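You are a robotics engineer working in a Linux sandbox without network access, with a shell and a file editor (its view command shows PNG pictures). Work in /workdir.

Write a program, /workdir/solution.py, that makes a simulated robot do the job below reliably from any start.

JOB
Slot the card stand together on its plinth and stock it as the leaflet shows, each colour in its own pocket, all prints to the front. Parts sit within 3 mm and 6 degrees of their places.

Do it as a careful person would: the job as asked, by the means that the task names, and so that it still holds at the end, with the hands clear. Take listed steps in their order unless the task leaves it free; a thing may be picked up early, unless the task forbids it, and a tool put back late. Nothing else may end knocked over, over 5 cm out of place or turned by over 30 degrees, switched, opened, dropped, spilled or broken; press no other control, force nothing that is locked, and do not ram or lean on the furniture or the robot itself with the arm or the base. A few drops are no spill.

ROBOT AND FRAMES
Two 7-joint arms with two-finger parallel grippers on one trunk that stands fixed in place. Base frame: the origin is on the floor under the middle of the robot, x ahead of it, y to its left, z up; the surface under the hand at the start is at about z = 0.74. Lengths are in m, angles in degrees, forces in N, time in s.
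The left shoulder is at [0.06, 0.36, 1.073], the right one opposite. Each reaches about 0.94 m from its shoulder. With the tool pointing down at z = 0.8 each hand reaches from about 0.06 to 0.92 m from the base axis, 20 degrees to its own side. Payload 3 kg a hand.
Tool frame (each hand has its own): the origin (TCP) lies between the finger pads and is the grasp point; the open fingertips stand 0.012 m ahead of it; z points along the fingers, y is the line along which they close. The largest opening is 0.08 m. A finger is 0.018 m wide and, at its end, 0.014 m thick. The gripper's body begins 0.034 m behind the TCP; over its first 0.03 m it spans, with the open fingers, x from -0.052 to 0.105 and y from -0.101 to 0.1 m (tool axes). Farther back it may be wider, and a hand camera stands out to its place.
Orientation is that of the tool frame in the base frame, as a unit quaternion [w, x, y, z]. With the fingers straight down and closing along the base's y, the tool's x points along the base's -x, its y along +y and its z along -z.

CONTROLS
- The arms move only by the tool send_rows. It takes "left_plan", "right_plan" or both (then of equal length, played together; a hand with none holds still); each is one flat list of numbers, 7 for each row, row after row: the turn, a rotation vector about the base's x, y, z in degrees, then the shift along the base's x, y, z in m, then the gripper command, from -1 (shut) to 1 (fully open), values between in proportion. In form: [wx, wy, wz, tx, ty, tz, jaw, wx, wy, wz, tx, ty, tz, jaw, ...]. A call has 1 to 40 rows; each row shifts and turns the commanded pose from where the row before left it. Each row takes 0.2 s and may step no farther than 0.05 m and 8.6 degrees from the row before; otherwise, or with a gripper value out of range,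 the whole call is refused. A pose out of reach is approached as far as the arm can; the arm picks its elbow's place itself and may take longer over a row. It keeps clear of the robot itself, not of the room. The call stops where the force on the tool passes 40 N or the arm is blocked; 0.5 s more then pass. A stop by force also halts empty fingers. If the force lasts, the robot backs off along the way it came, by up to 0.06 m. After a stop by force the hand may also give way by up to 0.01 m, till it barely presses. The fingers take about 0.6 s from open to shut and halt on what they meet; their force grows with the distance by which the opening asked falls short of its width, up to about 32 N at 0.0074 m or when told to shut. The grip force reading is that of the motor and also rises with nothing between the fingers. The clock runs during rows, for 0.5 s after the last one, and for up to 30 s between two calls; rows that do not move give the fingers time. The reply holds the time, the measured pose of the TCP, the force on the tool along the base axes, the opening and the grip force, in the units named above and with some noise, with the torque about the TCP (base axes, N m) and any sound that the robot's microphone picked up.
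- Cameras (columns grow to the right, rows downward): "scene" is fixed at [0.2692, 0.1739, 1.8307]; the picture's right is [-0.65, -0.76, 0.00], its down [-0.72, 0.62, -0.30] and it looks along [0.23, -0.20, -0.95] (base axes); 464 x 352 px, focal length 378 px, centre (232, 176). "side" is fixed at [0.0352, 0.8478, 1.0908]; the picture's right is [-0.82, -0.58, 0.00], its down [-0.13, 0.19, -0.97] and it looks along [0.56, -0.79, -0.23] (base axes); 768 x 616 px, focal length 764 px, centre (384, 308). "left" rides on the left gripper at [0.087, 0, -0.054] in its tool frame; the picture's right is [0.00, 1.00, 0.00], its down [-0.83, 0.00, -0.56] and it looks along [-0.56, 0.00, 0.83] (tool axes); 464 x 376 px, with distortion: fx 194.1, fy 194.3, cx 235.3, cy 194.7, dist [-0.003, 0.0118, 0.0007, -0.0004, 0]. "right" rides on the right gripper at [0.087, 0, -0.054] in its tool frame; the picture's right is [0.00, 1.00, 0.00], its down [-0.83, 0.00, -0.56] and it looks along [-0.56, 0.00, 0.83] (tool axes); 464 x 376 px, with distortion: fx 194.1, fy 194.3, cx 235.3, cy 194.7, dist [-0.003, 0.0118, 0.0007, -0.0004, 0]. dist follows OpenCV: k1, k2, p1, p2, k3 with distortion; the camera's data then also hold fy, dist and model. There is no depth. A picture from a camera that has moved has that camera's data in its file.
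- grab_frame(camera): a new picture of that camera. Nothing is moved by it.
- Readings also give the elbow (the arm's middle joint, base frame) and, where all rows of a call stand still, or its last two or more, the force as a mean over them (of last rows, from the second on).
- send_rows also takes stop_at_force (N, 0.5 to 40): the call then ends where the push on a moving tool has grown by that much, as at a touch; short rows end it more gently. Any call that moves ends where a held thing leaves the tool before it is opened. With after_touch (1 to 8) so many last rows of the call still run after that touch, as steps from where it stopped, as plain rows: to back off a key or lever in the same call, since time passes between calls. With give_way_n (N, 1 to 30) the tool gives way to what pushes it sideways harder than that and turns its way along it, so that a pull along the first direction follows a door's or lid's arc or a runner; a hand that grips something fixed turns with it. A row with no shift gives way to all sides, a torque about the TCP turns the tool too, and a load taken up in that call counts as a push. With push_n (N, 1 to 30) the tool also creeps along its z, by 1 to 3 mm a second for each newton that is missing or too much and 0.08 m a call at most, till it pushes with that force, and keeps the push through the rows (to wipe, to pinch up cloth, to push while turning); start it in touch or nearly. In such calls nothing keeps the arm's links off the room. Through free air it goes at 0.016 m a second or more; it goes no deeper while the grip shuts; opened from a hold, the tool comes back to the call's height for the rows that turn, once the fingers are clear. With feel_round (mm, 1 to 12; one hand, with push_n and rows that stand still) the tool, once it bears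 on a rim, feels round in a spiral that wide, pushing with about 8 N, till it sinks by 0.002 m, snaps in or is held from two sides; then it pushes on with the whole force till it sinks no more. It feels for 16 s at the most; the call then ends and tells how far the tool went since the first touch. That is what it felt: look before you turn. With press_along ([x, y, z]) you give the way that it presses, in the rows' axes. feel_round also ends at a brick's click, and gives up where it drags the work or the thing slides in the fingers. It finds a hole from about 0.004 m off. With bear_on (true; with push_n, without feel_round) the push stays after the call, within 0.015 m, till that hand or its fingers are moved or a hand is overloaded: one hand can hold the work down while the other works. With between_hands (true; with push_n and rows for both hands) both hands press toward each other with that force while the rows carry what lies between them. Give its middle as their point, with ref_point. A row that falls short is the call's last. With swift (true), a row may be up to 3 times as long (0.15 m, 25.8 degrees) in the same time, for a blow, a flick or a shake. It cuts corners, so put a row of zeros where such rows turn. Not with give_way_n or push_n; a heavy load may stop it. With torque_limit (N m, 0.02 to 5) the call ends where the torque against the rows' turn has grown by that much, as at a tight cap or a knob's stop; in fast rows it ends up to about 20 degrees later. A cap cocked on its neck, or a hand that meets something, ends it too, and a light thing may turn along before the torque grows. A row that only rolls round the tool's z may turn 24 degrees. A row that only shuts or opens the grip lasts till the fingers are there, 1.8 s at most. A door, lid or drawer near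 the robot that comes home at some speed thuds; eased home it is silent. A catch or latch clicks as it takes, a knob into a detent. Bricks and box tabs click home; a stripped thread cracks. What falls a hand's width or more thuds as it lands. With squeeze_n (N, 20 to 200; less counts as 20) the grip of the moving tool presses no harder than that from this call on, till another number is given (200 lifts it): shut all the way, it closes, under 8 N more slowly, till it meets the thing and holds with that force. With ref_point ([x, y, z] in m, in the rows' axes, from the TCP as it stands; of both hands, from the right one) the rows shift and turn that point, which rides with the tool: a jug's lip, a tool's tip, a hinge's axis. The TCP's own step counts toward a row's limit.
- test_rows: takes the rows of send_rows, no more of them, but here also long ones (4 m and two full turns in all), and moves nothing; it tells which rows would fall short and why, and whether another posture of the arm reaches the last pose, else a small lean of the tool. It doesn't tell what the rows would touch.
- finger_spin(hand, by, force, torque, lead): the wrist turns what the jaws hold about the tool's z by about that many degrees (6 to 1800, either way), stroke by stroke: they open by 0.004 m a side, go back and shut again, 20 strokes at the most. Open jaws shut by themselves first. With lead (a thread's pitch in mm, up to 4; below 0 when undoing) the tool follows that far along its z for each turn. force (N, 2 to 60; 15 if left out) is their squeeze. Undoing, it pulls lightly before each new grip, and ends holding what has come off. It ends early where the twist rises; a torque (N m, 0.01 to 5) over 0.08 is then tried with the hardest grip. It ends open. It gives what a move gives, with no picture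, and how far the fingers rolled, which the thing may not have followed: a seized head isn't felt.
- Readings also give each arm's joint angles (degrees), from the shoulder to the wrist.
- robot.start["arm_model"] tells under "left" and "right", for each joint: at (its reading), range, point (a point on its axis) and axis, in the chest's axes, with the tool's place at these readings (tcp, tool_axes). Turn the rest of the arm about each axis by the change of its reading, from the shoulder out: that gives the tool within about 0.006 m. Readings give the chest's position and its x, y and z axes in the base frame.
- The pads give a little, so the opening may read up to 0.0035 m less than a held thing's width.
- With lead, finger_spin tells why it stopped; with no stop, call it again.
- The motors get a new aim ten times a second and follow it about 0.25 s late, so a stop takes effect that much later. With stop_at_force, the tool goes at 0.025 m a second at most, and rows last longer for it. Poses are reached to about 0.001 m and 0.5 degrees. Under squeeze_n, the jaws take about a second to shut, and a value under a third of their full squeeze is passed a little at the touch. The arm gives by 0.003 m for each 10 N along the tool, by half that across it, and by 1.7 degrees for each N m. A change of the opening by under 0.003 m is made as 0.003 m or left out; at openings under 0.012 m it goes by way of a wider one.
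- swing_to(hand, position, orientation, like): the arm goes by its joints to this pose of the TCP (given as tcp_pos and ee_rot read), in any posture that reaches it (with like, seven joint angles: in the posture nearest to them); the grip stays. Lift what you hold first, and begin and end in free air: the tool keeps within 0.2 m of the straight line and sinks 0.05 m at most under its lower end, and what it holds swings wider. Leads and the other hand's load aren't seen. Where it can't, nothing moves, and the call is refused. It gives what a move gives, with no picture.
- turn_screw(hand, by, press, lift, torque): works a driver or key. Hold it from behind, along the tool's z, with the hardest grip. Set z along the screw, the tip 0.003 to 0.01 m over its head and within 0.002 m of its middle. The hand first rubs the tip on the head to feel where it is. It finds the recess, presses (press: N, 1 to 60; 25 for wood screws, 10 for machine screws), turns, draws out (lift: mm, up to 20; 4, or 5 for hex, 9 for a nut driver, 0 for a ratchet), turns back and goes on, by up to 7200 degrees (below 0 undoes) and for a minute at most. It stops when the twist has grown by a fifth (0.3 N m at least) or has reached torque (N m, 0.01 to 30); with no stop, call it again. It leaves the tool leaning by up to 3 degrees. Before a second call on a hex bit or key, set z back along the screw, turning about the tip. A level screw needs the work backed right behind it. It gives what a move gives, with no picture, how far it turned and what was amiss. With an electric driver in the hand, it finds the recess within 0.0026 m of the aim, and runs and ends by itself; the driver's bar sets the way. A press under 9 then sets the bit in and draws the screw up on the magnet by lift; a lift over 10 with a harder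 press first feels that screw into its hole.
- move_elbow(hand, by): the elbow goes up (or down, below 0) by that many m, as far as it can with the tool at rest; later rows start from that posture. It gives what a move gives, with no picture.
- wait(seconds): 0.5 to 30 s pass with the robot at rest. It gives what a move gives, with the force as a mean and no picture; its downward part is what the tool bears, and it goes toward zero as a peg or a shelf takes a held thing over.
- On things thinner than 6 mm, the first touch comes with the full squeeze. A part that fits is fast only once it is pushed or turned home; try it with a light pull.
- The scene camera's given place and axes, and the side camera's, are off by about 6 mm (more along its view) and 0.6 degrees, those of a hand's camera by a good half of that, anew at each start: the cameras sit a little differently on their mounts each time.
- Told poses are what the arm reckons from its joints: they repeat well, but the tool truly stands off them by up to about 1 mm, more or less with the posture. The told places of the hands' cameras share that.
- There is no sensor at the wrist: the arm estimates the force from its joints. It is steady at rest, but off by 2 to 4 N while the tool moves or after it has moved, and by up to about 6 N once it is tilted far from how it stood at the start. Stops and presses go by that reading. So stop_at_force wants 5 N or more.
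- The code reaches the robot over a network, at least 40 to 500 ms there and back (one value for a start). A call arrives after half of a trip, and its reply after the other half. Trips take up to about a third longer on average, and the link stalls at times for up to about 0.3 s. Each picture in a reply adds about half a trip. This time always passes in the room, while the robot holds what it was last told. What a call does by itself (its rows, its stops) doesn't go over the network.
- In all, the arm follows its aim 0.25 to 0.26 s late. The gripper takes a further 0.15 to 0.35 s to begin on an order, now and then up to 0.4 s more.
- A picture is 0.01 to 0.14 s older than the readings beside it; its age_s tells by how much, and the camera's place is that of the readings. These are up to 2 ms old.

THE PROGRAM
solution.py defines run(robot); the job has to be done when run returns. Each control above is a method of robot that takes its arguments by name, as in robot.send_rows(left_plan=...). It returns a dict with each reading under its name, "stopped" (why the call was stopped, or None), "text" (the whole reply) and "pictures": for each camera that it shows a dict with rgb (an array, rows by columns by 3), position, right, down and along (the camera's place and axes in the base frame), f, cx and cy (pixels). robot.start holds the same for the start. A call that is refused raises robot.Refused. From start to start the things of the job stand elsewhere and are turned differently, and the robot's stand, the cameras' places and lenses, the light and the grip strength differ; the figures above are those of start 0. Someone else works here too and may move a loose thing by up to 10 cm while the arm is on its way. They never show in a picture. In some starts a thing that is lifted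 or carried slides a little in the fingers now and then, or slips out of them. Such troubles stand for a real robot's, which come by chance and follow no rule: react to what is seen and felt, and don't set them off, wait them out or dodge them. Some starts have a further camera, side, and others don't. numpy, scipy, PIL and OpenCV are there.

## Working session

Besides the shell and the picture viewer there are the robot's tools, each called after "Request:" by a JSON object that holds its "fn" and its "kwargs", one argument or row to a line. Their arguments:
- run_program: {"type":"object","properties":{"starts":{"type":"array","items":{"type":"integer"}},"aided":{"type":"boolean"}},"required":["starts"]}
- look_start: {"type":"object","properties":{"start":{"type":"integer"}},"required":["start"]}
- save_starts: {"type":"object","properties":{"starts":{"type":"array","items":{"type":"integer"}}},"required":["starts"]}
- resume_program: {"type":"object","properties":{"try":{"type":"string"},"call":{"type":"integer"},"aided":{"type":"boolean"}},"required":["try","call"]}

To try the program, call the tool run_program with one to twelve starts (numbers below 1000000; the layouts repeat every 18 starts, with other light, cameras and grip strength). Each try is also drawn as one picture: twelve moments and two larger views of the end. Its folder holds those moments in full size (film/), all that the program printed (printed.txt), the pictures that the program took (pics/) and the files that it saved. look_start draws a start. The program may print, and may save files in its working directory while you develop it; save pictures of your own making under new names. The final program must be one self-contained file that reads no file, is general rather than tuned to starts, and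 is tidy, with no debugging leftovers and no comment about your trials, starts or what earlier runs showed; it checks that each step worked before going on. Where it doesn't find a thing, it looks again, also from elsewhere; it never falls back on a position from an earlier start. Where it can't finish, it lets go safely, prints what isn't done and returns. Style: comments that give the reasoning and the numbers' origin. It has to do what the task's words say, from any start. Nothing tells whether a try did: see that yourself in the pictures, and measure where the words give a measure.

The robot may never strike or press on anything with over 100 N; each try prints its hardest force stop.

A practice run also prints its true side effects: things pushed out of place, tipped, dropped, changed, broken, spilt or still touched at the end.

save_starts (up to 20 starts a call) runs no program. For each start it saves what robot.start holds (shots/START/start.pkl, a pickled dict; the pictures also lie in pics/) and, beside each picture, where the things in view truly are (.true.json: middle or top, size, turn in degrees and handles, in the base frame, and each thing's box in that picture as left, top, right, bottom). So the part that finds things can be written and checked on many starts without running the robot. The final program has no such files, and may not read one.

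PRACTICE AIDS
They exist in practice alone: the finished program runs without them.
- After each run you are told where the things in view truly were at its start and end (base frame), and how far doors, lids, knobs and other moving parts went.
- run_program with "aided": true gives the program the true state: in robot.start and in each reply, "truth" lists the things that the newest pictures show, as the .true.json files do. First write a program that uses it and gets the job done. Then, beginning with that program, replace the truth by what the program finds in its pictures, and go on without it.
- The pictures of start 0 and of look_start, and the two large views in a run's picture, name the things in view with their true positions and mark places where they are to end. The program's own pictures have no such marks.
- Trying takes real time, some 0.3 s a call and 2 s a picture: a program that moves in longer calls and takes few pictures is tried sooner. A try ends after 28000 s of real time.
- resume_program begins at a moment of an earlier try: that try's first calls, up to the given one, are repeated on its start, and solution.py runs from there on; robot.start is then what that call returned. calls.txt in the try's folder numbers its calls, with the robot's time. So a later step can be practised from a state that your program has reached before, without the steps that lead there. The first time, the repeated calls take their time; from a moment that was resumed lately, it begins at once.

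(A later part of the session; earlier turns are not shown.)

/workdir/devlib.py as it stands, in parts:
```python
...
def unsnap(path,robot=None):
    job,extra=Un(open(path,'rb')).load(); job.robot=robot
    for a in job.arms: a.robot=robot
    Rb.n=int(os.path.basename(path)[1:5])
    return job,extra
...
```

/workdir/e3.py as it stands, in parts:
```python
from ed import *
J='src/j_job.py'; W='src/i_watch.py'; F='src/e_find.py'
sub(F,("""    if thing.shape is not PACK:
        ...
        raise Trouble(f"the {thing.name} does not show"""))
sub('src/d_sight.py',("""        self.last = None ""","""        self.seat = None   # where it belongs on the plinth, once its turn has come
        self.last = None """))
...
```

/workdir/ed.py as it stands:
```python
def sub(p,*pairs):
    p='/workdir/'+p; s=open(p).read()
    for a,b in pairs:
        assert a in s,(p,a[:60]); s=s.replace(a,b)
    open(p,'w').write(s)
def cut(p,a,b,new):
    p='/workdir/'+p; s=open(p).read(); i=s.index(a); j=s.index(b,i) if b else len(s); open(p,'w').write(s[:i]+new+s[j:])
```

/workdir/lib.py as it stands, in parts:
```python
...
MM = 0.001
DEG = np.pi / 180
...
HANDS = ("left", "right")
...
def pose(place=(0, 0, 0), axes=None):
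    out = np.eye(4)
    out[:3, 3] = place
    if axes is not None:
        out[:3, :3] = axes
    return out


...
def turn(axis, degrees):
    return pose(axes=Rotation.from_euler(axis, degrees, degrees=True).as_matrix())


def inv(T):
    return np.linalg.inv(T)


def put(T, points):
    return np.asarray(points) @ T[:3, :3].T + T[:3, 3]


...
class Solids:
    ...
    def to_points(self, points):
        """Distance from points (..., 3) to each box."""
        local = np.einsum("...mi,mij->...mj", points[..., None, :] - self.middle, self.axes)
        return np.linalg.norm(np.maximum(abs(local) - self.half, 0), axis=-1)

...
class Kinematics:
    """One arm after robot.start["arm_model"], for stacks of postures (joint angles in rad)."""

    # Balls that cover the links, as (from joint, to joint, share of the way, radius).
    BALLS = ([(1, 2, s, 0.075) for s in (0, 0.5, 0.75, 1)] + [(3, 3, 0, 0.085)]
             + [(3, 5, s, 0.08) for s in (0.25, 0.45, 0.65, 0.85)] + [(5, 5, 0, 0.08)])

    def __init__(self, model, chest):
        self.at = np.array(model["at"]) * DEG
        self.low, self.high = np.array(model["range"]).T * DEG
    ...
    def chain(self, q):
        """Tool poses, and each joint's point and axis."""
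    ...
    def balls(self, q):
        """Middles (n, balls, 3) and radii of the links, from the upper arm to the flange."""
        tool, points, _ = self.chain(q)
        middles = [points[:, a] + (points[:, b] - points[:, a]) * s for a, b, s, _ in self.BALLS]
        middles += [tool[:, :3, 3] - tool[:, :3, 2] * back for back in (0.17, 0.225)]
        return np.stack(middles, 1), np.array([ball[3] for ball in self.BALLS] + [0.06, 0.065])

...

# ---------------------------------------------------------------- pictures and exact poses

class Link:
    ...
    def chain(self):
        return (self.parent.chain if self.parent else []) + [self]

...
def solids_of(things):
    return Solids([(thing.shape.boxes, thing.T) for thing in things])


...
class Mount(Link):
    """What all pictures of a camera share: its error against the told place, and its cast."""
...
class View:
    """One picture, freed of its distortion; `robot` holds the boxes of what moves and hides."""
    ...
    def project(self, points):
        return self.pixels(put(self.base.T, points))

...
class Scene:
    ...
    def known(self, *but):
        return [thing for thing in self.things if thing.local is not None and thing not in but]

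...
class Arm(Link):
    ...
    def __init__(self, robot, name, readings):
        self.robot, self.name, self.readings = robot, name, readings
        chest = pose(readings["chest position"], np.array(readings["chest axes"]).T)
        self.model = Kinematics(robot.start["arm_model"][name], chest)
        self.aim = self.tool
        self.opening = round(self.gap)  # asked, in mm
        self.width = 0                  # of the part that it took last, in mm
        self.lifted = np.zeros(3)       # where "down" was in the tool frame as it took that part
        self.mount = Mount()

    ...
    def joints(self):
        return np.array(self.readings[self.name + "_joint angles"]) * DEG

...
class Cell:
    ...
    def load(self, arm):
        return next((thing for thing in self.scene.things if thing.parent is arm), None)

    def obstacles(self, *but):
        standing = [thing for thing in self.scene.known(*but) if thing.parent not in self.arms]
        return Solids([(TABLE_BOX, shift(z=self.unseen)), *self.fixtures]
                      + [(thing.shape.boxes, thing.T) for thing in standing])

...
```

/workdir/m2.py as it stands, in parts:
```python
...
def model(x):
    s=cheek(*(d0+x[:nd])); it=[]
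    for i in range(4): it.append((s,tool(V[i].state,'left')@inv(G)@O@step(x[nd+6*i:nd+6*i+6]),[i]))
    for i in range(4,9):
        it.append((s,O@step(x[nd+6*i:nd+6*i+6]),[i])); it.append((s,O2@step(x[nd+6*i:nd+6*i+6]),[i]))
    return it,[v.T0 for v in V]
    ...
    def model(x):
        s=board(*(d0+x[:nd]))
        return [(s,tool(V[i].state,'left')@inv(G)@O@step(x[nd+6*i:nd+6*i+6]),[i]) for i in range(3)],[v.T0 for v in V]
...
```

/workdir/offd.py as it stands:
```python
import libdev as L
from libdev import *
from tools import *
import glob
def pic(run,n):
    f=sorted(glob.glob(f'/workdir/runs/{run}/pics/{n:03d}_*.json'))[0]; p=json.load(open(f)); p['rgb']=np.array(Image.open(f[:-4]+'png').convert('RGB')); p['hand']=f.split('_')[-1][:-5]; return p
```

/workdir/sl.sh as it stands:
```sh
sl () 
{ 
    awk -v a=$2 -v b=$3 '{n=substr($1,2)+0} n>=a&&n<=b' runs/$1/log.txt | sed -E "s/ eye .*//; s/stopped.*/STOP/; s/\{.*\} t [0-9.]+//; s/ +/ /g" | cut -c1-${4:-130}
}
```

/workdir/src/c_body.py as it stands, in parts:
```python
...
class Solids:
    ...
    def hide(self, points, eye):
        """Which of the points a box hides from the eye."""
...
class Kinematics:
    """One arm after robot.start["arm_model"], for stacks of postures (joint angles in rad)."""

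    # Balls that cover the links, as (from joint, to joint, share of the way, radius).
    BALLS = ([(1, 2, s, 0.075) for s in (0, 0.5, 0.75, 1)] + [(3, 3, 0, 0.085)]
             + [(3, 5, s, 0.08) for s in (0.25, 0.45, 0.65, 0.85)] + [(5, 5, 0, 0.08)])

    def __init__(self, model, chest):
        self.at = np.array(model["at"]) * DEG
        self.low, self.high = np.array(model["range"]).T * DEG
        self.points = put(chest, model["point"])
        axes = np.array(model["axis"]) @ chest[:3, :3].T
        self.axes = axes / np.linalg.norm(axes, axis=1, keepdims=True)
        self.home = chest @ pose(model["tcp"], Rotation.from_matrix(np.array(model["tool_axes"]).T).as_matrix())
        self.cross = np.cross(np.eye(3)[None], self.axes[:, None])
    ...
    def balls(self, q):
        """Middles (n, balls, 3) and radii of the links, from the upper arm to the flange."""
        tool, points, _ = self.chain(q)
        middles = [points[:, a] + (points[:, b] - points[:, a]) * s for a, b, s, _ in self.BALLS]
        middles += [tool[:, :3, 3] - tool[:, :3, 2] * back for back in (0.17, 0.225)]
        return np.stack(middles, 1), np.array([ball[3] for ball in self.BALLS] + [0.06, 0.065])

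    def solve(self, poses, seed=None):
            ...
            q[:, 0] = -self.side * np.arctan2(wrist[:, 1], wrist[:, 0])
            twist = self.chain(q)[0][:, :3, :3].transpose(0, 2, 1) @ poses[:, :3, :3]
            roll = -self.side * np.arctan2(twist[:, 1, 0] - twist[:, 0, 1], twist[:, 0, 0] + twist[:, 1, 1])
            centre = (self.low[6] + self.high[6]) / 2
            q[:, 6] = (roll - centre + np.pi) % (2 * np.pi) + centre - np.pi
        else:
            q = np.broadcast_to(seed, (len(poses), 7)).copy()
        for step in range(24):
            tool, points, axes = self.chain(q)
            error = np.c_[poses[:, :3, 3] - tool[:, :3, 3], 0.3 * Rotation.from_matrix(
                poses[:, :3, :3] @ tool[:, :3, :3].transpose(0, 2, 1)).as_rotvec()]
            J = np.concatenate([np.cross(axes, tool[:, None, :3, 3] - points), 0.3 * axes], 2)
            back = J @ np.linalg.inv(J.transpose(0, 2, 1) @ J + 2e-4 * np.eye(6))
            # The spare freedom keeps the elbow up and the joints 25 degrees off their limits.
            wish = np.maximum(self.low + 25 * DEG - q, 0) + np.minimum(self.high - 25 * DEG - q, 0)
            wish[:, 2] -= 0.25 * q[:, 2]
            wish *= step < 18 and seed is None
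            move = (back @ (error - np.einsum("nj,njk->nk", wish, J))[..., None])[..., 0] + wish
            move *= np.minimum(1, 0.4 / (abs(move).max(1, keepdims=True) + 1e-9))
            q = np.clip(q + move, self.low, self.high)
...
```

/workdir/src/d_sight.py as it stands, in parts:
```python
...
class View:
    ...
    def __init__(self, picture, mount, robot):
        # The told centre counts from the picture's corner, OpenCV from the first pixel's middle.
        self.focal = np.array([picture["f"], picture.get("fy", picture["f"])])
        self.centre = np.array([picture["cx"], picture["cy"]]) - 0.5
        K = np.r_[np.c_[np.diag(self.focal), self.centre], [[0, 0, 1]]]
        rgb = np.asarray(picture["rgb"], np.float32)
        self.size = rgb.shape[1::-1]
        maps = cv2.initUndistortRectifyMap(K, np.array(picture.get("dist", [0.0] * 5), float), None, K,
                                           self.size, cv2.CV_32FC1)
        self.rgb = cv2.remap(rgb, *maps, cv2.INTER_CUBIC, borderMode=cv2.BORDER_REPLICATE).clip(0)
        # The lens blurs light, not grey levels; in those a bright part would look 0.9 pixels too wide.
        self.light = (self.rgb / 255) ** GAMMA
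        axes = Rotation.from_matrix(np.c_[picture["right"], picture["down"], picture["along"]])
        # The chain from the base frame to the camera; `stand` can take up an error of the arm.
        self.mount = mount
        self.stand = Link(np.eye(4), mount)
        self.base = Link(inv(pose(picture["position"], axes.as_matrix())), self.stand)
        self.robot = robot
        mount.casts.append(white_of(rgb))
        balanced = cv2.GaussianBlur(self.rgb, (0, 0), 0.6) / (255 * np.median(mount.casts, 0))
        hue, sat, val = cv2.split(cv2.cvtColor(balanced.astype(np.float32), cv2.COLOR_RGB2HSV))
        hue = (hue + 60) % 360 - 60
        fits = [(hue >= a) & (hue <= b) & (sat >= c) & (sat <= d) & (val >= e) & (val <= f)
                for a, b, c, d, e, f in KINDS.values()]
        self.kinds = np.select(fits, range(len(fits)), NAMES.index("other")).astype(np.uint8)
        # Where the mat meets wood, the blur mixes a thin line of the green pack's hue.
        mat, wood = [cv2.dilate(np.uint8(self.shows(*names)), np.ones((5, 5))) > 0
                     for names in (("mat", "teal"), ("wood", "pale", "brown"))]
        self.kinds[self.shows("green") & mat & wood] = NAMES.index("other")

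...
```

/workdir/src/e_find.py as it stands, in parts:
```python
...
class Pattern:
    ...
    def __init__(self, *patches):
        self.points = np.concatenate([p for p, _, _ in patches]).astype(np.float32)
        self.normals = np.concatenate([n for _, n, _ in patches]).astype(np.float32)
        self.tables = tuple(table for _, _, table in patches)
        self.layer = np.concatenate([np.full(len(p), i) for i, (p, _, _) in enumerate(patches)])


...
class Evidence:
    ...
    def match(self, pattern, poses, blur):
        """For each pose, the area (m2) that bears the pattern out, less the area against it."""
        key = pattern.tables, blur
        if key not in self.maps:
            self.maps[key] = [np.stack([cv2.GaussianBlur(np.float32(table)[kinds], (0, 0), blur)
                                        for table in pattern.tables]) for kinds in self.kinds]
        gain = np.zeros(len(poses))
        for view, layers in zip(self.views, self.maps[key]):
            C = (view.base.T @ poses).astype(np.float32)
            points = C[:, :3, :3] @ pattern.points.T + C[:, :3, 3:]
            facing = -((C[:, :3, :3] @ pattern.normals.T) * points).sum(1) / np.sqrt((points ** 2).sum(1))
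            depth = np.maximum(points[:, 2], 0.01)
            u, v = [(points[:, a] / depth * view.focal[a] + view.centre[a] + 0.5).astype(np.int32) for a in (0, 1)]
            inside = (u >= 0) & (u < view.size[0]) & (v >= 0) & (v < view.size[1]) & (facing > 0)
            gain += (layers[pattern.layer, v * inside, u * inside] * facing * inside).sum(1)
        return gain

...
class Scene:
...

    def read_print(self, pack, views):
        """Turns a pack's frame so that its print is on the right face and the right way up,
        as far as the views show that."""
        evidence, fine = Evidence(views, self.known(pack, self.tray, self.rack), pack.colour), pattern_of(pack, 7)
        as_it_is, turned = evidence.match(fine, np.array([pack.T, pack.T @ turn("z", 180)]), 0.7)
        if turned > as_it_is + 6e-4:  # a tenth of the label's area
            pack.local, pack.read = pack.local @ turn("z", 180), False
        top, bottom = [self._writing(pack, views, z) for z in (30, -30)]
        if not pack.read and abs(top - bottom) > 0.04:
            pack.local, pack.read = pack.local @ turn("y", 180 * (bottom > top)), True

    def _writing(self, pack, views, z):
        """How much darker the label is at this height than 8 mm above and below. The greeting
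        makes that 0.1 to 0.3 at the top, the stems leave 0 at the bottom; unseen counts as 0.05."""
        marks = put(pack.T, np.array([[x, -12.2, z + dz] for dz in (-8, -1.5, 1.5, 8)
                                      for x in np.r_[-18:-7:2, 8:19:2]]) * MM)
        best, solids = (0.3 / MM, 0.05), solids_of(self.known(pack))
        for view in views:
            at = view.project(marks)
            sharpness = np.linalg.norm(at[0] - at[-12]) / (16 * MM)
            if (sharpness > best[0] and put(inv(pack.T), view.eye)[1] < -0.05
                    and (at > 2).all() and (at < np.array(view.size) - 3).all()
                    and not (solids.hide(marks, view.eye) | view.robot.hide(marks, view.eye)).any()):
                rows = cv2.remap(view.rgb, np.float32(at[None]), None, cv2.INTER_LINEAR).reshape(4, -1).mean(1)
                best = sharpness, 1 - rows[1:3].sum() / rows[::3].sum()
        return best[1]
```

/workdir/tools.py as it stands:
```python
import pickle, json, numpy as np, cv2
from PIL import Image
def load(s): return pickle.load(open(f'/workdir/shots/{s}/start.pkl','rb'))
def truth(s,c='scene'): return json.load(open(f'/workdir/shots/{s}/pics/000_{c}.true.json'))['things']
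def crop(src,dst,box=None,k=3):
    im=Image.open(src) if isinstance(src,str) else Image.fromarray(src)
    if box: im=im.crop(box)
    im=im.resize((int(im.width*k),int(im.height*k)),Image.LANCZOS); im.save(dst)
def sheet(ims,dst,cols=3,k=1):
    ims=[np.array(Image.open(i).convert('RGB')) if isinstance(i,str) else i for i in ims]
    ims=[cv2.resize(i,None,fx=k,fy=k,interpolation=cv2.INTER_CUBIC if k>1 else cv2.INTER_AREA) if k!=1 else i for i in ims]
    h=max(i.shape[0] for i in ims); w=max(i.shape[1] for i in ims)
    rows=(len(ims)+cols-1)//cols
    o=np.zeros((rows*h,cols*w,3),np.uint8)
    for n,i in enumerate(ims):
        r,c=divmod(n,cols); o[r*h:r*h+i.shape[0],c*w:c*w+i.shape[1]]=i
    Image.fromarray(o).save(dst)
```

```bash
cd /workdir && . ./sl.sh; sl 023_start40 455 545 170 | grep -v " fit " | head -120
```

```text
[455] swing r 0 t 932.1 [ 409.5 -239.9 915.1] F [2.7, 0.5, -1.1] gap 23.4 
[456] send_ r 2 t 933.4 [ 410.1 -239.6 859.7] F [1.8, 0.0, -0.6] gap 23.4 
[458] send_ r 1 t 935.9 [ 408.2 -240.7 849.4] F [2.2, 0.2, -1.2] gap 23.4 
[459] send_ r 10 [ 409. -240.5 834.7] F [3.4, 1.0, 0.2] gap 23.4 STOP
[460] send_ r 1 t 940.4 [ 409. -240.5 834.7] F [3.4, 0.9, -0.2] gap 34.6 
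[461] send_ r 4 t 942.0 [ 420.5 -233.6 888.1] F [2.2, -0.3, 0.7] gap 34.6 
[461] ADVANCE yellow pack
[461] inspect yellow pack right
[462] send_ r 2 t 948.2 [ 420.3 -233.5 942.9] F [2.3, -0.2, 0.0] gap 34.6 
[463] swing r 0 t 950.2 [ 668.4 -277.6 865.8] F [1.1, 0.8, -0.5] gap 34.6 
[464] send_ r 1 t 952.1 [ 668.3 -277.9 866. ] F [0.9, 0.7, -0.7] gap 79.7 
[466] swing r 0 t 956.6 [ 685.6 -317.2 853.9] F [3.4, -1.3, -0.6] gap 79.7 
[467] writing yellow pack 30 0.05
[467] writing yellow pack -30 0.05
[467] LABEL yellow pack False 0 -0.0
[467] pick yellow pack right cost 6.5 w 76 open 80 at [ 0. 13. 40.] dir [-0. -0.87 -0.5 ] lean [ 0.47 -0.16 -0.87]
[468] swing r 0 t 969.6 [ 649.9 -321.7 801.6] F [3.0, 0.4, -0.1] gap 79.7 
[469] swing r 0 t 971.6 [ 614.4 -250.6 837. ] F [0.5, 1.5, -0.5] gap 79.7 
[470] send_ r 1 t 972.7 [ 614.6 -250.5 811.5] F [1.5, 0.4, 0.3] gap 79.7 
[472] send_ r 1 t 974.9 [ 614.6 -250.7 811.8] F [1.5, 0.5, 0.1] gap 79.7 
[473] send_ r 1 t 976.0 [ 621.5 -253.7 799. ] F [1.8, 1.8, -1.1] gap 79.7 
[474] send_ r 9 [ 639.8 -256.3 791.6] F [1.7, 2.7, -2.5] gap 79.7 STOP
[474] TROUBLE in pick : STOP
[474] RECOVER
[474] ADVANCE yellow pack
[474] inspect yellow pack right
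[475] swing r 0 t 987.0 [ 667.5 -256.8 889.2] F [2.6, -0.1, -0.4] gap 79.7 hardest press of base, trunk or arm so far:35 N stops so far:1
[476] send_ r 1 t 988.3 [ 668.6 -256.6 864.1] F [3.7, -0.5, 0.1] gap 79.7 hardest press of base, trunk or arm so far:35 N stops so far:1
[478] swing r 0 t 992.0 [ 645.1 -302.1 854.3] F [1.3, 0.5, -0.4] gap 79.7 hardest press of base, trunk or arm so far:35 N stops so far:1
[479] writing yellow pack 30 0.05
[479] writing yellow pack -30 0.05
[479] LABEL yellow pack False 0 -0.0
[479] pick yellow pack right cost 7.1 w 76 open 80 at [ 0. 16. 0.] dir [ 0. -0.87 -0.5 ] lean [ 0.47 -0.17 -0.87]
[480] swing r 0 t 1003.4 [ 652.8 -263.3 816. ] F [1.9, 1.7, -1.0] gap 79.7 hardest press of base, trunk or arm so far:35 N stops so far:1
[482] send_ r 1 t 1005.6 [ 652.8 -263.4 816. ] F [2.0, 1.7, -0.9] gap 79.7 hardest press of base, trunk or arm so far:35 N stops so far:1
[483] send_ r 1 t 1006.8 [ 660.2 -265.1 802.4] F [1.3, 1.7, -1.9] gap 79.7 hardest press of base, trunk or arm so far:35 N stops so far:1
[484] send_ r 8 [ 678.7 -271.6 768.6] F [1.6, 2.8, -0.3] gap 79.7 STOP
[484] TROUBLE in pick : STOP
[484] RECOVER
[485] send_ r 1 t 1010.8 [ 678.5 -271.7 768.5] F [1.2, 2.7, -1.1] gap 79.7 the right forearm leant on something, up to 5 N: hardest press of base, trunk or arm so far:35 
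[486] send_ r 6 t 1012.8 [ 652.6 -262.8 815.2] F [1.0, 2.6, -0.4] gap 79.7 the right forearm leant on something, up to 7 N: hardest press of base, trunk or arm so far:35 
[486] ADVANCE yellow pack
[486] inspect yellow pack right
[487] swing r 0 t 1022.6 [ 670.7 -266.1 866. ] F [2.0, 0.0, -1.2] gap 79.7 hardest press of base, trunk or arm so far:35 N stops so far:2
[489] swing r 0 t 1025.8 [ 730.6 -361.5 832.4] F [3.3, -0.3, 0.5] gap 79.7 hardest press of base, trunk or arm so far:35 N stops so far:2
[490] writing yellow pack 30 0.05
[490] writing yellow pack -30 0.05
[490] LABEL yellow pack False 0 0.0
[490] pick yellow pack right cost 8.9 w 76 open 80 at [ 0. 16. 40.] dir [ 0. -0.87 -0.5 ] lean [ 0.47 -0.18 -0.87]
[491] swing r 0 t 1039.0 [ 616. -249.7 870.7] F [1.6, 2.4, -1.1] gap 79.7 hardest press of base, trunk or arm so far:35 N stops so far:2
[492] send_ r 2 t 1040.2 [ 615.2 -248.8 815.6] F [1.5, 2.5, -0.8] gap 79.7 hardest press of base, trunk or arm so far:35 N stops so far:2
[494] send_ r 1 t 1042.1 [ 615.1 -248.9 815.7] F [1.5, 2.3, -1.0] gap 79.7 hardest press of base, trunk or arm so far:35 N stops so far:2
[495] send_ r 1 t 1043.1 [ 622.3 -251.8 802.2] F [1.4, 3.3, -0.5] gap 79.7 hardest press of base, trunk or arm so far:35 N stops so far:2
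[496] send_ r 9 [ 635.2 -256.5 780.6] F [2.6, 0.9, -0.6] gap 79.7 STOP
[496] TROUBLE in pick : STOP
[496] RECOVER
[497] send_ r 1 t 1046.4 [ 635.1 -256.5 780.4] F [2.6, 1.2, -0.3] gap 79.7 hardest press of base, trunk or arm so far:35 N stops so far:3
[498] send_ r 6 t 1048.4 [ 609.3 -246.7 827. ] F [0.8, 2.3, -1.0] gap 79.7 hardest press of base, trunk or arm so far:35 N stops so far:3
[498] ADVANCE yellow pack
[498] inspect yellow pack right
[499] swing r 0 t 1056.8 [ 673.6 -263.5 865.6] F [2.2, 2.2, -0.2] gap 79.7 hardest press of base, trunk or arm so far:35 N stops so far:3
[501] swing r 0 t 1060.7 [ 730.9 -362.4 833.2] F [2.1, -1.7, 0.1] gap 79.7 hardest press of base, trunk or arm so far:35 N stops so far:3
[502] writing yellow pack 30 0.05
[502] writing yellow pack -30 0.05
[502] LABEL yellow pack False 0 -0.0
[502] pick yellow pack right cost 9.4 w 76 open 80 at [ 0. 13. 25.] dir [-0. -0.87 -0.5 ] lean [ 0.47 -0.17 -0.87]
[503] swing r 0 t 1074.2 [ 629.9 -254.3 867. ] F [1.9, 3.2, -1.0] gap 79.7 hardest press of base, trunk or arm so far:35 N stops so far:3
[504] send_ r 2 t 1075.4 [ 629.3 -254.8 811.7] F [1.5, 1.2, -0.5] gap 79.7 hardest press of base, trunk or arm so far:35 N stops so far:3
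[506] send_ r 1 t 1077.2 [ 628.9 -254.4 811.9] F [1.7, 1.0, -1.0] gap 79.7 hardest press of base, trunk or arm so far:35 N stops so far:3
[507] send_ r 1 t 1078.3 [ 636.9 -256.2 799. ] F [2.2, 2.3, -1.7] gap 79.7 hardest press of base, trunk or arm so far:35 N stops so far:3
[508] send_ r 9 [ 660.8 -264.9 787.9] F [1.9, 2.9, -0.9] gap 79.7 STOP
[508] TROUBLE in pick : STOP
[508] RECOVER
[509] send_ r 1 t 1082.9 [ 660.9 -264.8 788. ] F [1.9, 2.9, -0.7] gap 79.7 hardest press of base, trunk or arm so far:43 N stops so far:4
[510] send_ r 6 t 1085.0 [ 633.9 -256. 834.8] F [2.2, 2.6, -1.5] gap 79.7 hardest press of base, trunk or arm so far:43 N stops so far:4
[510] ADVANCE yellow pack
[510] inspect yellow pack right
[511] swing r 0 t 1094.1 [ 668.7 -256. 863.9] F [2.0, 1.7, -0.1] gap 79.7 hardest press of base, trunk or arm so far:43 N stops so far:4
[513] swing r 0 t 1097.7 [ 645.6 -301.2 853.5] F [1.0, 0.6, -0.6] gap 79.7 hardest press of base, trunk or arm so far:43 N stops so far:4
[514] writing yellow pack 30 0.05
[514] writing yellow pack -30 0.05
[514] LABEL yellow pack False 0 0.0
[514] pick yellow pack right cost 12.1 w 76 open 80 at [ 0. 16. 25.] dir [ 0. -0.87 -0.5 ] lean [ 0.47 -0.17 -0.87]
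[515] swing r 0 t 1108.3 [ 630. -253.6 815.1] F [1.8, 1.6, -0.9] gap 79.7 hardest press of base, trunk or arm so far:43 N stops so far:4
[517] send_ r 1 t 1110.3 [ 630.1 -253.8 815.1] F [1.8, 1.5, -0.9] gap 79.7 hardest press of base, trunk or arm so far:43 N stops so far:4
[518] send_ r 1 t 1111.4 [ 637.4 -255.7 802.3] F [2.2, 0.6, -1.2] gap 79.7 hardest press of base, trunk or arm so far:43 N stops so far:4
[519] send_ r 9 [ 659.1 -261.1 790.5] F [2.2, 2.0, -1.7] gap 79.7 STOP
[519] TROUBLE in pick : STOP
[519] RECOVER
[520] send_ r 1 t 1116.1 [ 659.2 -261.1 790.6] F [2.1, 1.9, -1.8] gap 79.7 hardest press of base, trunk or arm so far:45 N stops so far:5
[521] send_ r 6 t 1118.2 [ 632.8 -252.1 837.1] F [1.4, 1.3, -1.8] gap 79.7 hardest press of base, trunk or arm so far:45 N stops so far:5
[521] ADVANCE yellow pack
[521] inspect yellow pack right
[522] swing r 0 t 1126.9 [ 670.8 -265.4 865.6] F [2.5, 1.6, -0.8] gap 79.7 hardest press of base, trunk or arm so far:45 N stops so far:5
[524] swing r 0 t 1130.6 [ 731. -361.6 833.4] F [3.4, -0.6, 1.4] gap 79.7 hardest press of base, trunk or arm so far:45 N stops so far:5
[525] writing yellow pack 30 0.05
[525] writing yellow pack -30 0.05
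[525] LABEL yellow pack False 0 0.0
[525] pick yellow pack right cost 12.4 w 76 open 80 at [ 0. 9. 40.] dir [-0. -0.87 -0.5 ] lean [ 0.47 -0.18 -0.87]
[526] swing r 0 t 1141.6 [ 694.8 -334.5 813. ] F [1.8, -0.3, -0.2] gap 79.7 hardest press of base, trunk or arm so far:45 N stops so far:5
[527] swing r 0 t 1144.8 [ 617.7 -246.6 863.3] F [1.5, 2.2, -1.8] gap 79.7 hardest press of base, trunk or arm so far:45 N stops so far:5
[528] send_ r 2 t 1146.0 [ 617.8 -247.3 808.3] F [1.9, 1.8, -1.1] gap 79.7 hardest press of base, trunk or arm so far:45 N stops so far:5
[530] send_ r 1 t 1148.1 [ 617.7 -247.3 808.4] F [2.0, 1.8, -1.3] gap 79.7 hardest press of base, trunk or arm so far:45 N stops so far:5
[531] send_ r 1 t 1149.2 [ 624.4 -249.9 794.7] F [1.3, 1.3, -1.4] gap 79.7 hardest press of base, trunk or arm so far:45 N stops so far:5
[532] send_ r 8 [ 644.1 -252.1 788. ] F [1.2, 1.8, -1.4] gap 79.7 STOP
[532] TROUBLE in pick : STOP
[532] RECOVER
[533] send_ r 1 t 1153.6 [ 644.2 -251.9 787.9] F [1.3, 1.8, -1.4] gap 79.7 hardest press of base, trunk or arm so far:45 N stops so far:6
[534] send_ r 6 t 1155.7 [ 618. -243.4 835. ] F [1.1, 1.6, -2.5] gap 79.7 hardest press of base, trunk or arm so far:45 N stops so far:6
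[534] ADVANCE yellow pack
[534] inspect yellow pack right
[535] swing r 0 t 1169.8 [ 670.5 -254.4 864.8] F [1.0, 1.2, 0.8] gap 79.7 hardest press of base, trunk or arm so far:45 N stops so far:6
[537] swing r 0 t 1173.3 [ 647.3 -299.2 853.2] F [1.9, 0.6, -1.2] gap 79.7 hardest press of base, trunk or arm so far:45 N stops so far:6
[538] writing yellow pack 30 0.05
[538] writing yellow pack -30 0.05
[538] LABEL yellow pack False 0 -0.0
[538] pick yellow pack right cost 13.4 w 76 open 80 at [ 0. 16. 0.] dir [ 0. -0.87 -0.5 ] lean [ 0.47 -0.18 -0.87]
[539] swing r 0 t 1187.8 [ 657. -258.8 815.4] F [1.3, 0.9, -1.1] gap 79.7 hardest press of base, trunk or arm so far:45 N stops so far:6
[541] send_ r 1 t 1189.7 [ 657. -258.8 815.4] F [1.4, 1.0, -1.0] gap 79.7 hardest press of base, trunk or arm so far:45 N stops so far:6
[542] send_ r 1 t 1191.0 [ 663.3 -262. 801.7] F [1.1, 1.7, -1.2] gap 79.7 hardest press of base, trunk or arm so far:45 N stops so far:6
```

```bash
cd /workdir && grep "^\[474\]" runs/023_start40/log.txt | cut -c1-300; ls runs/023_start40/film; cat > t24.py <<'E'
from offd import *
L.note=lambda *a:None
for n in (474,484,496,508):
    J,_=unsnap(f'runs/023_start40/s{n:04d}_rec.pkl'); a=J.right; S=J.scene
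    b,r=a.model.balls(a.joints); print(np.round(a.joints/DEG)); 
    if n==474:
        print(np.c_[b[0]*1e3,r*1e3]); print([(t.name,np.round(put(t.T,t.shape.middle)*1e3)) for t in S.known()]); print(J.fixtures[0][1][:3,3],J.fixtures[-1][1][:3,3])
    for t in S.known():
        d=(solids_of([t]).to_points(b[0]).min(1)-r)*1e3
        if d.min()<50: print(n,t.name,d.argmin(),d.min().round())
E
python t24.py
```

```text
[474]    send_ r 9 {'stop_at_force': 9} t 979.3 [ 639.8 -256.3  791.6] F [1.7, 2.7, -2.5] gap 79.7 stopped in row 9 (right hand): the arm was blocked (forearm on something outside); the commanded pose is now the measured one the right forearm leant on something, up to 37 N: hardest press of base, tr
[474] TROUBLE in pick : stopped in row 9 (right hand): the arm was blocked (forearm on something outside)
[474] RECOVER
[474] ADVANCE yellow pack
[474]   inspect yellow pack right
00_0s.png
01_49s.png
02_114s.png
03_193s.png
04_307s.png
05_476s.png
06_661s.png
07_877s.png
08_1082s.png
09_1335s.png
10_1647s.png
11_1967s.png
[  46.   40.  -35.  131.  -14.  -10. -123.]
[[  60.2  -360.1  1073.     75.  ]
 [ 130.25 -286.27 1193.87   75.  ]
 [ 165.28 -249.36 1254.31   75.  ]
 [ 200.31 -212.44 1314.74   75.  ]
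 [ 270.44 -208.07 1271.39   85.  ]
 [ 322.02 -225.85 1189.77   80.  ]
 [ 363.28 -240.07 1124.47   80.  ]
 [ 404.55 -254.29 1059.16   80.  ]
 [ 445.81 -268.51  993.86   80.  ]
 [ 476.76 -279.18  944.89   80.  ]
 [ 558.32 -229.85  938.3    60.  ]
 [ 531.86 -221.08  985.72   65.  ]]
[('plinth', array([471., -12., 747.])), ('leaflet', array([822.,  11., 851.])), ('rack', array([442., 260., 744.])), ('tray', array([ 447., -326.,  744.])), ('price sign', array([397., -15., 767.])), ('board 1', array([428., -13., 787.])), ('board 2', array([464., -12., 802.])), ('board 3', array([500., -11., 832.])), ('board 4', array([536.,  -9., 867.])), ('cheek 1', array([485., -81., 799.])), ('cheek 2', array([479.,  59., 799.])), ('shelf 1', array([483., -10., 842.])), ('shelf 2', array([519., -10., 872.])), ('shelf 3', array([446., -12., 812.])), ('pink pack', array([445.,  33., 837.])), ('red pack', array([ 675., -382.,  752.])), ('yellow pack', array([ 678., -274.,  752.])), ('green pack', array([ 411., -240.,  796.])), ('blue pack', array([ 476., -378.,  798.])), ('purple pack', array([ 455., -513.,  752.]))]
[ 0.47 -0.41  1.83] [0.12 0.75 1.23]
474 green pack 9 34.0
474 blue pack 9 34.0
[ 38.  45. -29. 123.  -9.  -8.  51.]
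484 green pack 9 31.0
484 blue pack 9 15.0
[ 48.  42. -36. 131. -12. -10.  58.]
496 green pack 9 24.0
496 blue pack 9 29.0
[  42.   42.  -34.  127.  -21.   -9. -117.]
508 green pack 9 48.0
508 blue pack 9 28.0
```

```bash
cd /workdir && cat > t24.py <<'E'
from offd import *
L.note=lambda *a:None
for n in (474,484,496,508,519,532):
    J,_=unsnap(f'runs/023_start40/s{n:04d}_rec.pkl'); a=J.right; S=J.scene
    T,P,A=a.model.chain(a.joints); P=P[0];A=A[0]
    if n==474: print(np.round(P*1e3),np.round(A,2)); print(J.left.model.axes.round(2),J.right.model.axes.round(2),J.left.model.points.round(3),J.right.model.points.round(3),J.left.model.at/DEG,J.right.model.at/DEG)
    ob=J.obstacles()
    print(n,np.round(A[5],2),[ (o,int(ob.to_points(P[5]+A[5]*o*MM).min()*1e3)) for o in (-130,-110,-90,-60,0,60,90,110,130)])
E
python t24.py
```

```text
[[  60. -360. 1073.]
 [  60. -360. 1073.]
 [ 200. -212. 1315.]
 [ 270. -208. 1271.]
 [ 477. -279.  945.]
 [ 477. -279.  945.]
 [ 592. -241.  878.]] [[ 0.    0.    1.  ]
 [-0.73  0.69  0.  ]
 [ 0.44  0.47  0.76]
 [-0.29  0.88 -0.37]
 [ 0.35 -0.27 -0.9 ]
 [-0.5   0.76 -0.42]
 [ 0.48 -0.16 -0.86]]
[[ 0.    0.   -1.  ]
 [ 0.31  0.95  0.  ]
 [-0.09  0.03 -1.  ]
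 [ 0.39  0.92 -0.01]
 [-0.78  0.34  0.53]
 [ 0.39  0.92  0.  ]
 [-0.    0.    1.  ]] [[ 0.    0.    1.  ]
 [-0.15  0.99  0.  ]
 [-0.33 -0.05  0.94]
 [-0.24  0.97 -0.04]
 [ 0.81  0.18 -0.55]
 [-0.22  0.98  0.  ]
 [ 0.    0.   -1.  ]] [[0.06 0.36 1.07]
 [0.06 0.36 1.07]
 [0.09 0.35 1.39]
 [0.16 0.32 1.38]
 [0.51 0.17 1.25]
 [0.51 0.17 1.25]
 [0.59 0.14 1.14]] [[ 0.06 -0.36  1.07]
 [ 0.06 -0.36  1.07]
 [-0.04 -0.38  1.37]
 [ 0.03 -0.36  1.4 ]
 [ 0.39 -0.27  1.25]
 [ 0.39 -0.27  1.25]
 [ 0.47 -0.25  1.15]] [ 18.06   5.48   4.88 116.25  -0.57  58.24  23.3 ] [  8.4  -19.66   6.15 143.26   2.48  56.29  12.75]
474 [-0.5   0.76 -0.42] [(-130, 159), (-110, 148), (-90, 138), (-60, 123), (0, 113), (60, 74), (90, 62), (110, 57), (130, 59)]
484 [-0.41  0.83 -0.38] [(-130, 144), (-110, 133), (-90, 123), (-60, 107), (0, 94), (60, 64), (90, 52), (110, 48), (130, 47)]
496 [-0.49  0.76 -0.42] [(-130, 151), (-110, 140), (-90, 129), (-60, 115), (0, 103), (60, 65), (90, 53), (110, 50), (130, 55)]
508 [-0.55  0.7  -0.45] [(-130, 176), (-110, 163), (-90, 150), (-60, 131), (0, 108), (60, 77), (90, 59), (110, 50), (130, 43)]
519 [-0.49  0.76 -0.42] [(-130, 167), (-110, 155), (-90, 143), (-60, 127), (0, 111), (60, 75), (90, 61), (110, 53), (130, 51)]
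532 [-0.56  0.7  -0.44] [(-130, 171), (-110, 158), (-90, 146), (-60, 129), (0, 114), (60, 75), (90, 61), (110, 53), (130, 52)]
```

View /workdir/runs/023_start40/film/08_1082s.png

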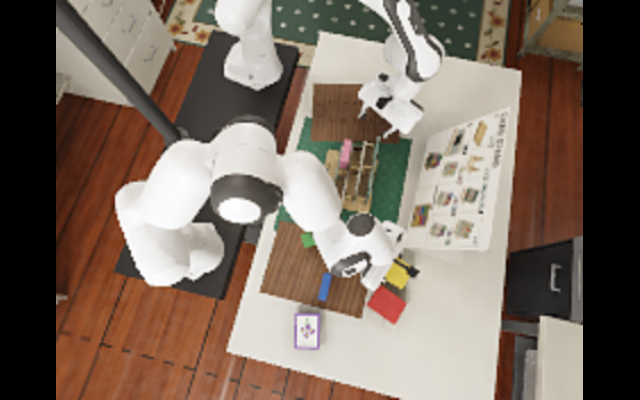

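```bash
cd /workdir && cat > t25.py <<'E'
from offd import *
import pickle
st=pickle.load(open(sorted(glob.glob('shots/*/start.pkl'))[0],'rb')); p=st['pictures']['scene']
chest=pose(st["chest position"], np.array(st["chest axes"]).T)
v=View(p,Mount(),None); k=2; im=cv2.resize(np.asarray(p['rgb']),None,fx=k,fy=k,interpolation=cv2.INTER_CUBIC)
for h in HANDS:
    K=Kinematics(st['arm_model'][h],chest); T,P,A=K.chain(np.array(st[h+'_joint angles'])*DEG); P=P[0];A=A[0]
    for c,r,col in ((P[5],.08,(255,0,0)),(P[5]+.085*A[5],.065,(0,0,255)),(P[3]+(P[5]-P[3])*.72+.065*A[5],.06,(0,160,0))):
        u=(v.project(c)+.5)*k; d=put(v.base.T,c)[2]; cv2.circle(im,tuple(u.astype(int)),int(r/d*v.focal[0]*k),col,1)
cv2.imwrite('v/a.png',im[...,::-1])
E
python t25.py
```

```text
(no output)
```

View /workdir/v/a.png

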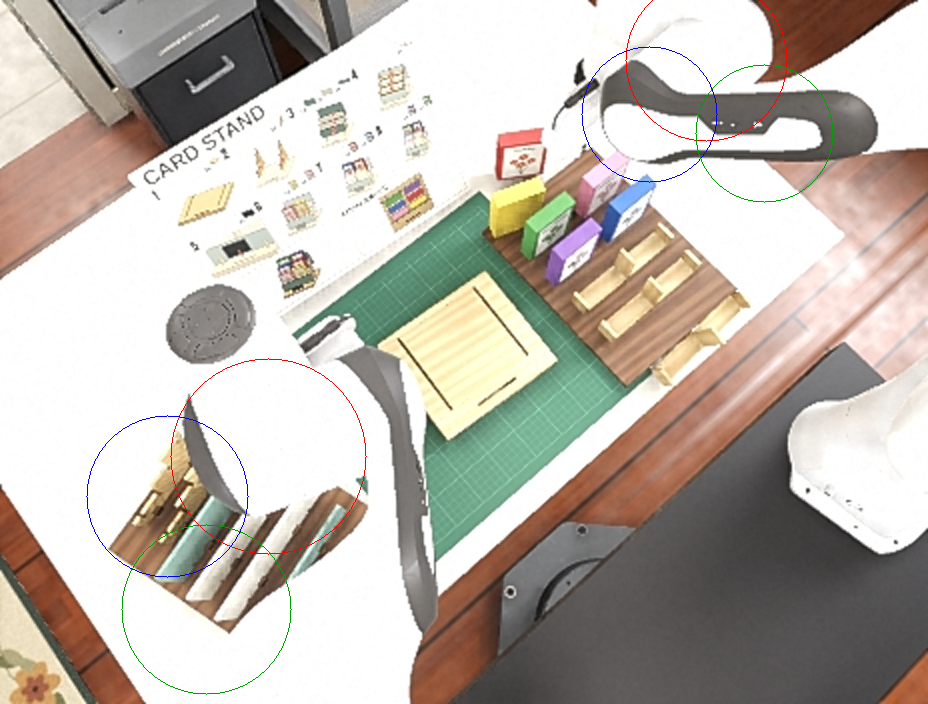

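```bash
cd /workdir && rm -rf src_bak4 && cp -r src src_bak4 && python - <<'E'
from ed import *
sub('src/c_body.py',
('''    # Balls that cover the links, as (from joint, to joint, share of the way, radius).
    BALLS = ([(1, 2, s, 0.075) for s in (0, 0.5, 0.75, 1)] + [(3, 3, 0, 0.085)]
             + [(3, 5, s, 0.08) for s in (0.25, 0.45, 0.65, 0.85)] + [(5, 5, 0, 0.08)])
''','''    # Balls that cover the links, as (from joint, to joint, share of the way, bulge, radius).
    # The forearm meets the wrist from the side, and so bulges along the sixth joint's axis.
    BALLS = ([(1, 2, s, 0, 0.075) for s in (0, 0.5, 0.75, 1)] + [(3, 3, 0, 0, 0.085)]
             + [(3, 5, s, 0, 0.08) for s in (0.25, 0.45, 0.65, 0.85, 1)]
             + [(3, 5, 0.75, 0.065, 0.06), (3, 5, 1, 0.085, 0.062)])
'''),
('''        tool, points, _ = self.chain(q)
        middles = [points[:, a] + (points[:, b] - points[:, a]) * s for a, b, s, _ in self.BALLS]
''','''        tool, points, axes = self.chain(q)
        middles = [points[:, a] + (points[:, b] - points[:, a]) * share - self.side * bulge * axes[:, 5]
                   for a, b, share, bulge, _ in self.BALLS]
'''),
('[ball[3] for ball in self.BALLS]','[ball[-1] for ball in self.BALLS]'))
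sub('src/e_find.py',
('''        self.tables = tuple(table for _, _, table in patches)
        self.layer = np.concatenate([np.full(len(p), i) for i, (p, _, _) in enumerate(patches)])
''','''        self.tables = tuple(dict.fromkeys(table for _, _, table in patches))
        self.layer = np.concatenate([np.full(len(p), self.tables.index(table)) for p, _, table in patches])
'''),
('''            self.maps[key] = [np.stack([cv2.GaussianBlur(np.float32(table)[kinds], (0, 0), blur)
                                        for table in pattern.tables]) for kinds in self.kinds]
''','''            self.maps.clear()  # they are large, so only the latest are kept
            self.maps[key] = [np.stack([cv2.GaussianBlur(np.float32(table)[kinds], (0, 0), blur)
                                        for table in pattern.tables]) for kinds in self.kinds]
'''))
cut('src/e_find.py','    def read_print(self',None,'''    def read_print(self, pack, views):
        """Turns a pack's frame so that its print is on the right face and the right way up,
        as far as the views show that."""
        if self._label(pack, views, 12.2) > self._label(pack, views, -12.2):
            pack.local, pack.read = pack.local @ turn("z", 180), False
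        top, bottom = [self._writing(pack, views, z) for z in (30, -30)]
        if not pack.read and abs(top - bottom) > 0.04 and max(top, bottom) >= 0.05:
            pack.local, pack.read = pack.local @ turn("y", 180 * (bottom > top)), True

    def _colours(self, pack, marks, view):
        """The colours at marks (mm) on a face of a pack, which of them are in sight, and how many
        pixels a mm makes there, as the mean of both ways across the face."""
        marks = np.array(marks) * MM
        sight = put(inv(pack.T), view.eye) - marks.mean(0)
        facing = max(sight[1] * np.sign(marks[0, 1]), 0) / np.linalg.norm(sight)
        marks = put(pack.T, marks)
        at, hidden = view.project(marks), solids_of(self.known(pack)).hide(marks, view.eye)
        seen = (at > 2).all(1) & (at < np.array(view.size) - 3).all(1) & ~hidden & ~view.robot.hide(marks, view.eye)
        colours = cv2.remap(view.rgb, np.float32(at[None]), None, cv2.INTER_LINEAR)[0] / view.cast + 1
        return colours, seen, view.focal[0] * MM / np.linalg.norm(sight) * np.sqrt(facing)

    def _label(self, pack, views, y):
        """How much the views speak for a label on this face. In any light, the least of red, green
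        and blue is over 0.8 of the greatest on a label, and under 0.7 on plain card."""
        marks, votes = [[x, y, z] for x in range(-26, 27, 13) for z in range(-36, 37, 12)], 0
        for colours, seen, sharpness in (self._colours(pack, marks, view) for view in views):
            if seen.sum() >= 8 and sharpness > 0.35:
                paleness = np.percentile(colours[seen].min(1) / colours[seen].max(1), 60)
                votes += np.clip(paleness - 0.75, -0.1, 0.1) * sharpness ** 2
        return votes

    def _writing(self, pack, views, z):
        """How much darker the label is at this height than 8 mm above and below. The greeting
        makes that 0.1 to 0.3 at the top, the stems leave 0 at the bottom; unseen counts as 0.05."""
        marks = [[x, -12.2, z + dz] for dz in (-8, -1.5, 1.5, 8) for x in np.r_[-18:-7:2, 8:19:2]]
        best = 0.55, 0.05
        for colours, seen, sharpness in (self._colours(pack, marks, view) for view in views):
            if seen.all() and sharpness > best[0]:
                rows = colours.reshape(4, -1).mean(1)
                best = sharpness, 1 - rows[1:3].sum() / rows[::3].sum()
        return best[1]
''')
sub('src/d_sight.py',
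('''        balanced = cv2.GaussianBlur(self.rgb, (0, 0), 0.6) / (255 * np.median(mount.casts, 0))
''','''        self.cast = np.median(mount.casts, 0)
        balanced = cv2.GaussianBlur(self.rgb, (0, 0), 0.6) / (255 * self.cast)
'''))
E
grep -h "writing" runs/02[0-3]_*/log.txt | awk '{print $5, $6}' | sort | uniq -c | sort -k2,2 -k3,3n | awk '{printf "%s:%s(%s) ", $2,$3,$1} END{print ""}'
```

```text
-30:-0.05(2) -30:-0.04(4) -30:-0.03(3) -30:-0.02(10) -30:-0.01(26) -30:0.0(6) -30:-0.0(11) -30:0.01(7) -30:0.02(1) -30:0.03(2) -30:0.05(114) -30:0.07(1) -30:0.09(1) -30:0.13(1) -30:0.29(1) 30:-0.07(1) 30:-0.04(1) 30:-0.02(1) 30:-0.01(4) 30:-0.0(2) 30:0.0(4) 30:0.01(4) 30:0.02(4) 30:0.03(3) 30:0.04(6) 30:0.05(61) 30:0.06(8) 30:0.07(12) 30:0.08(6) 30:0.09(7) 30:0.1(9) 30:0.11(1) 30:0.12(5) 30:0.13(4) 30:0.14(2) 30:0.15(1) 30:0.16(1) 30:0.17(1) 30:0.18(2) 30:0.19(5) 30:0.2(3) 30:0.21(5) 30:0.22(3) 30:0.24(4) 30:0.25(5) 30:0.26(2) 30:0.27(3) 30:0.28(3) 30:0.29(3) 30:0.31(2) 30:0.32(2) 
```

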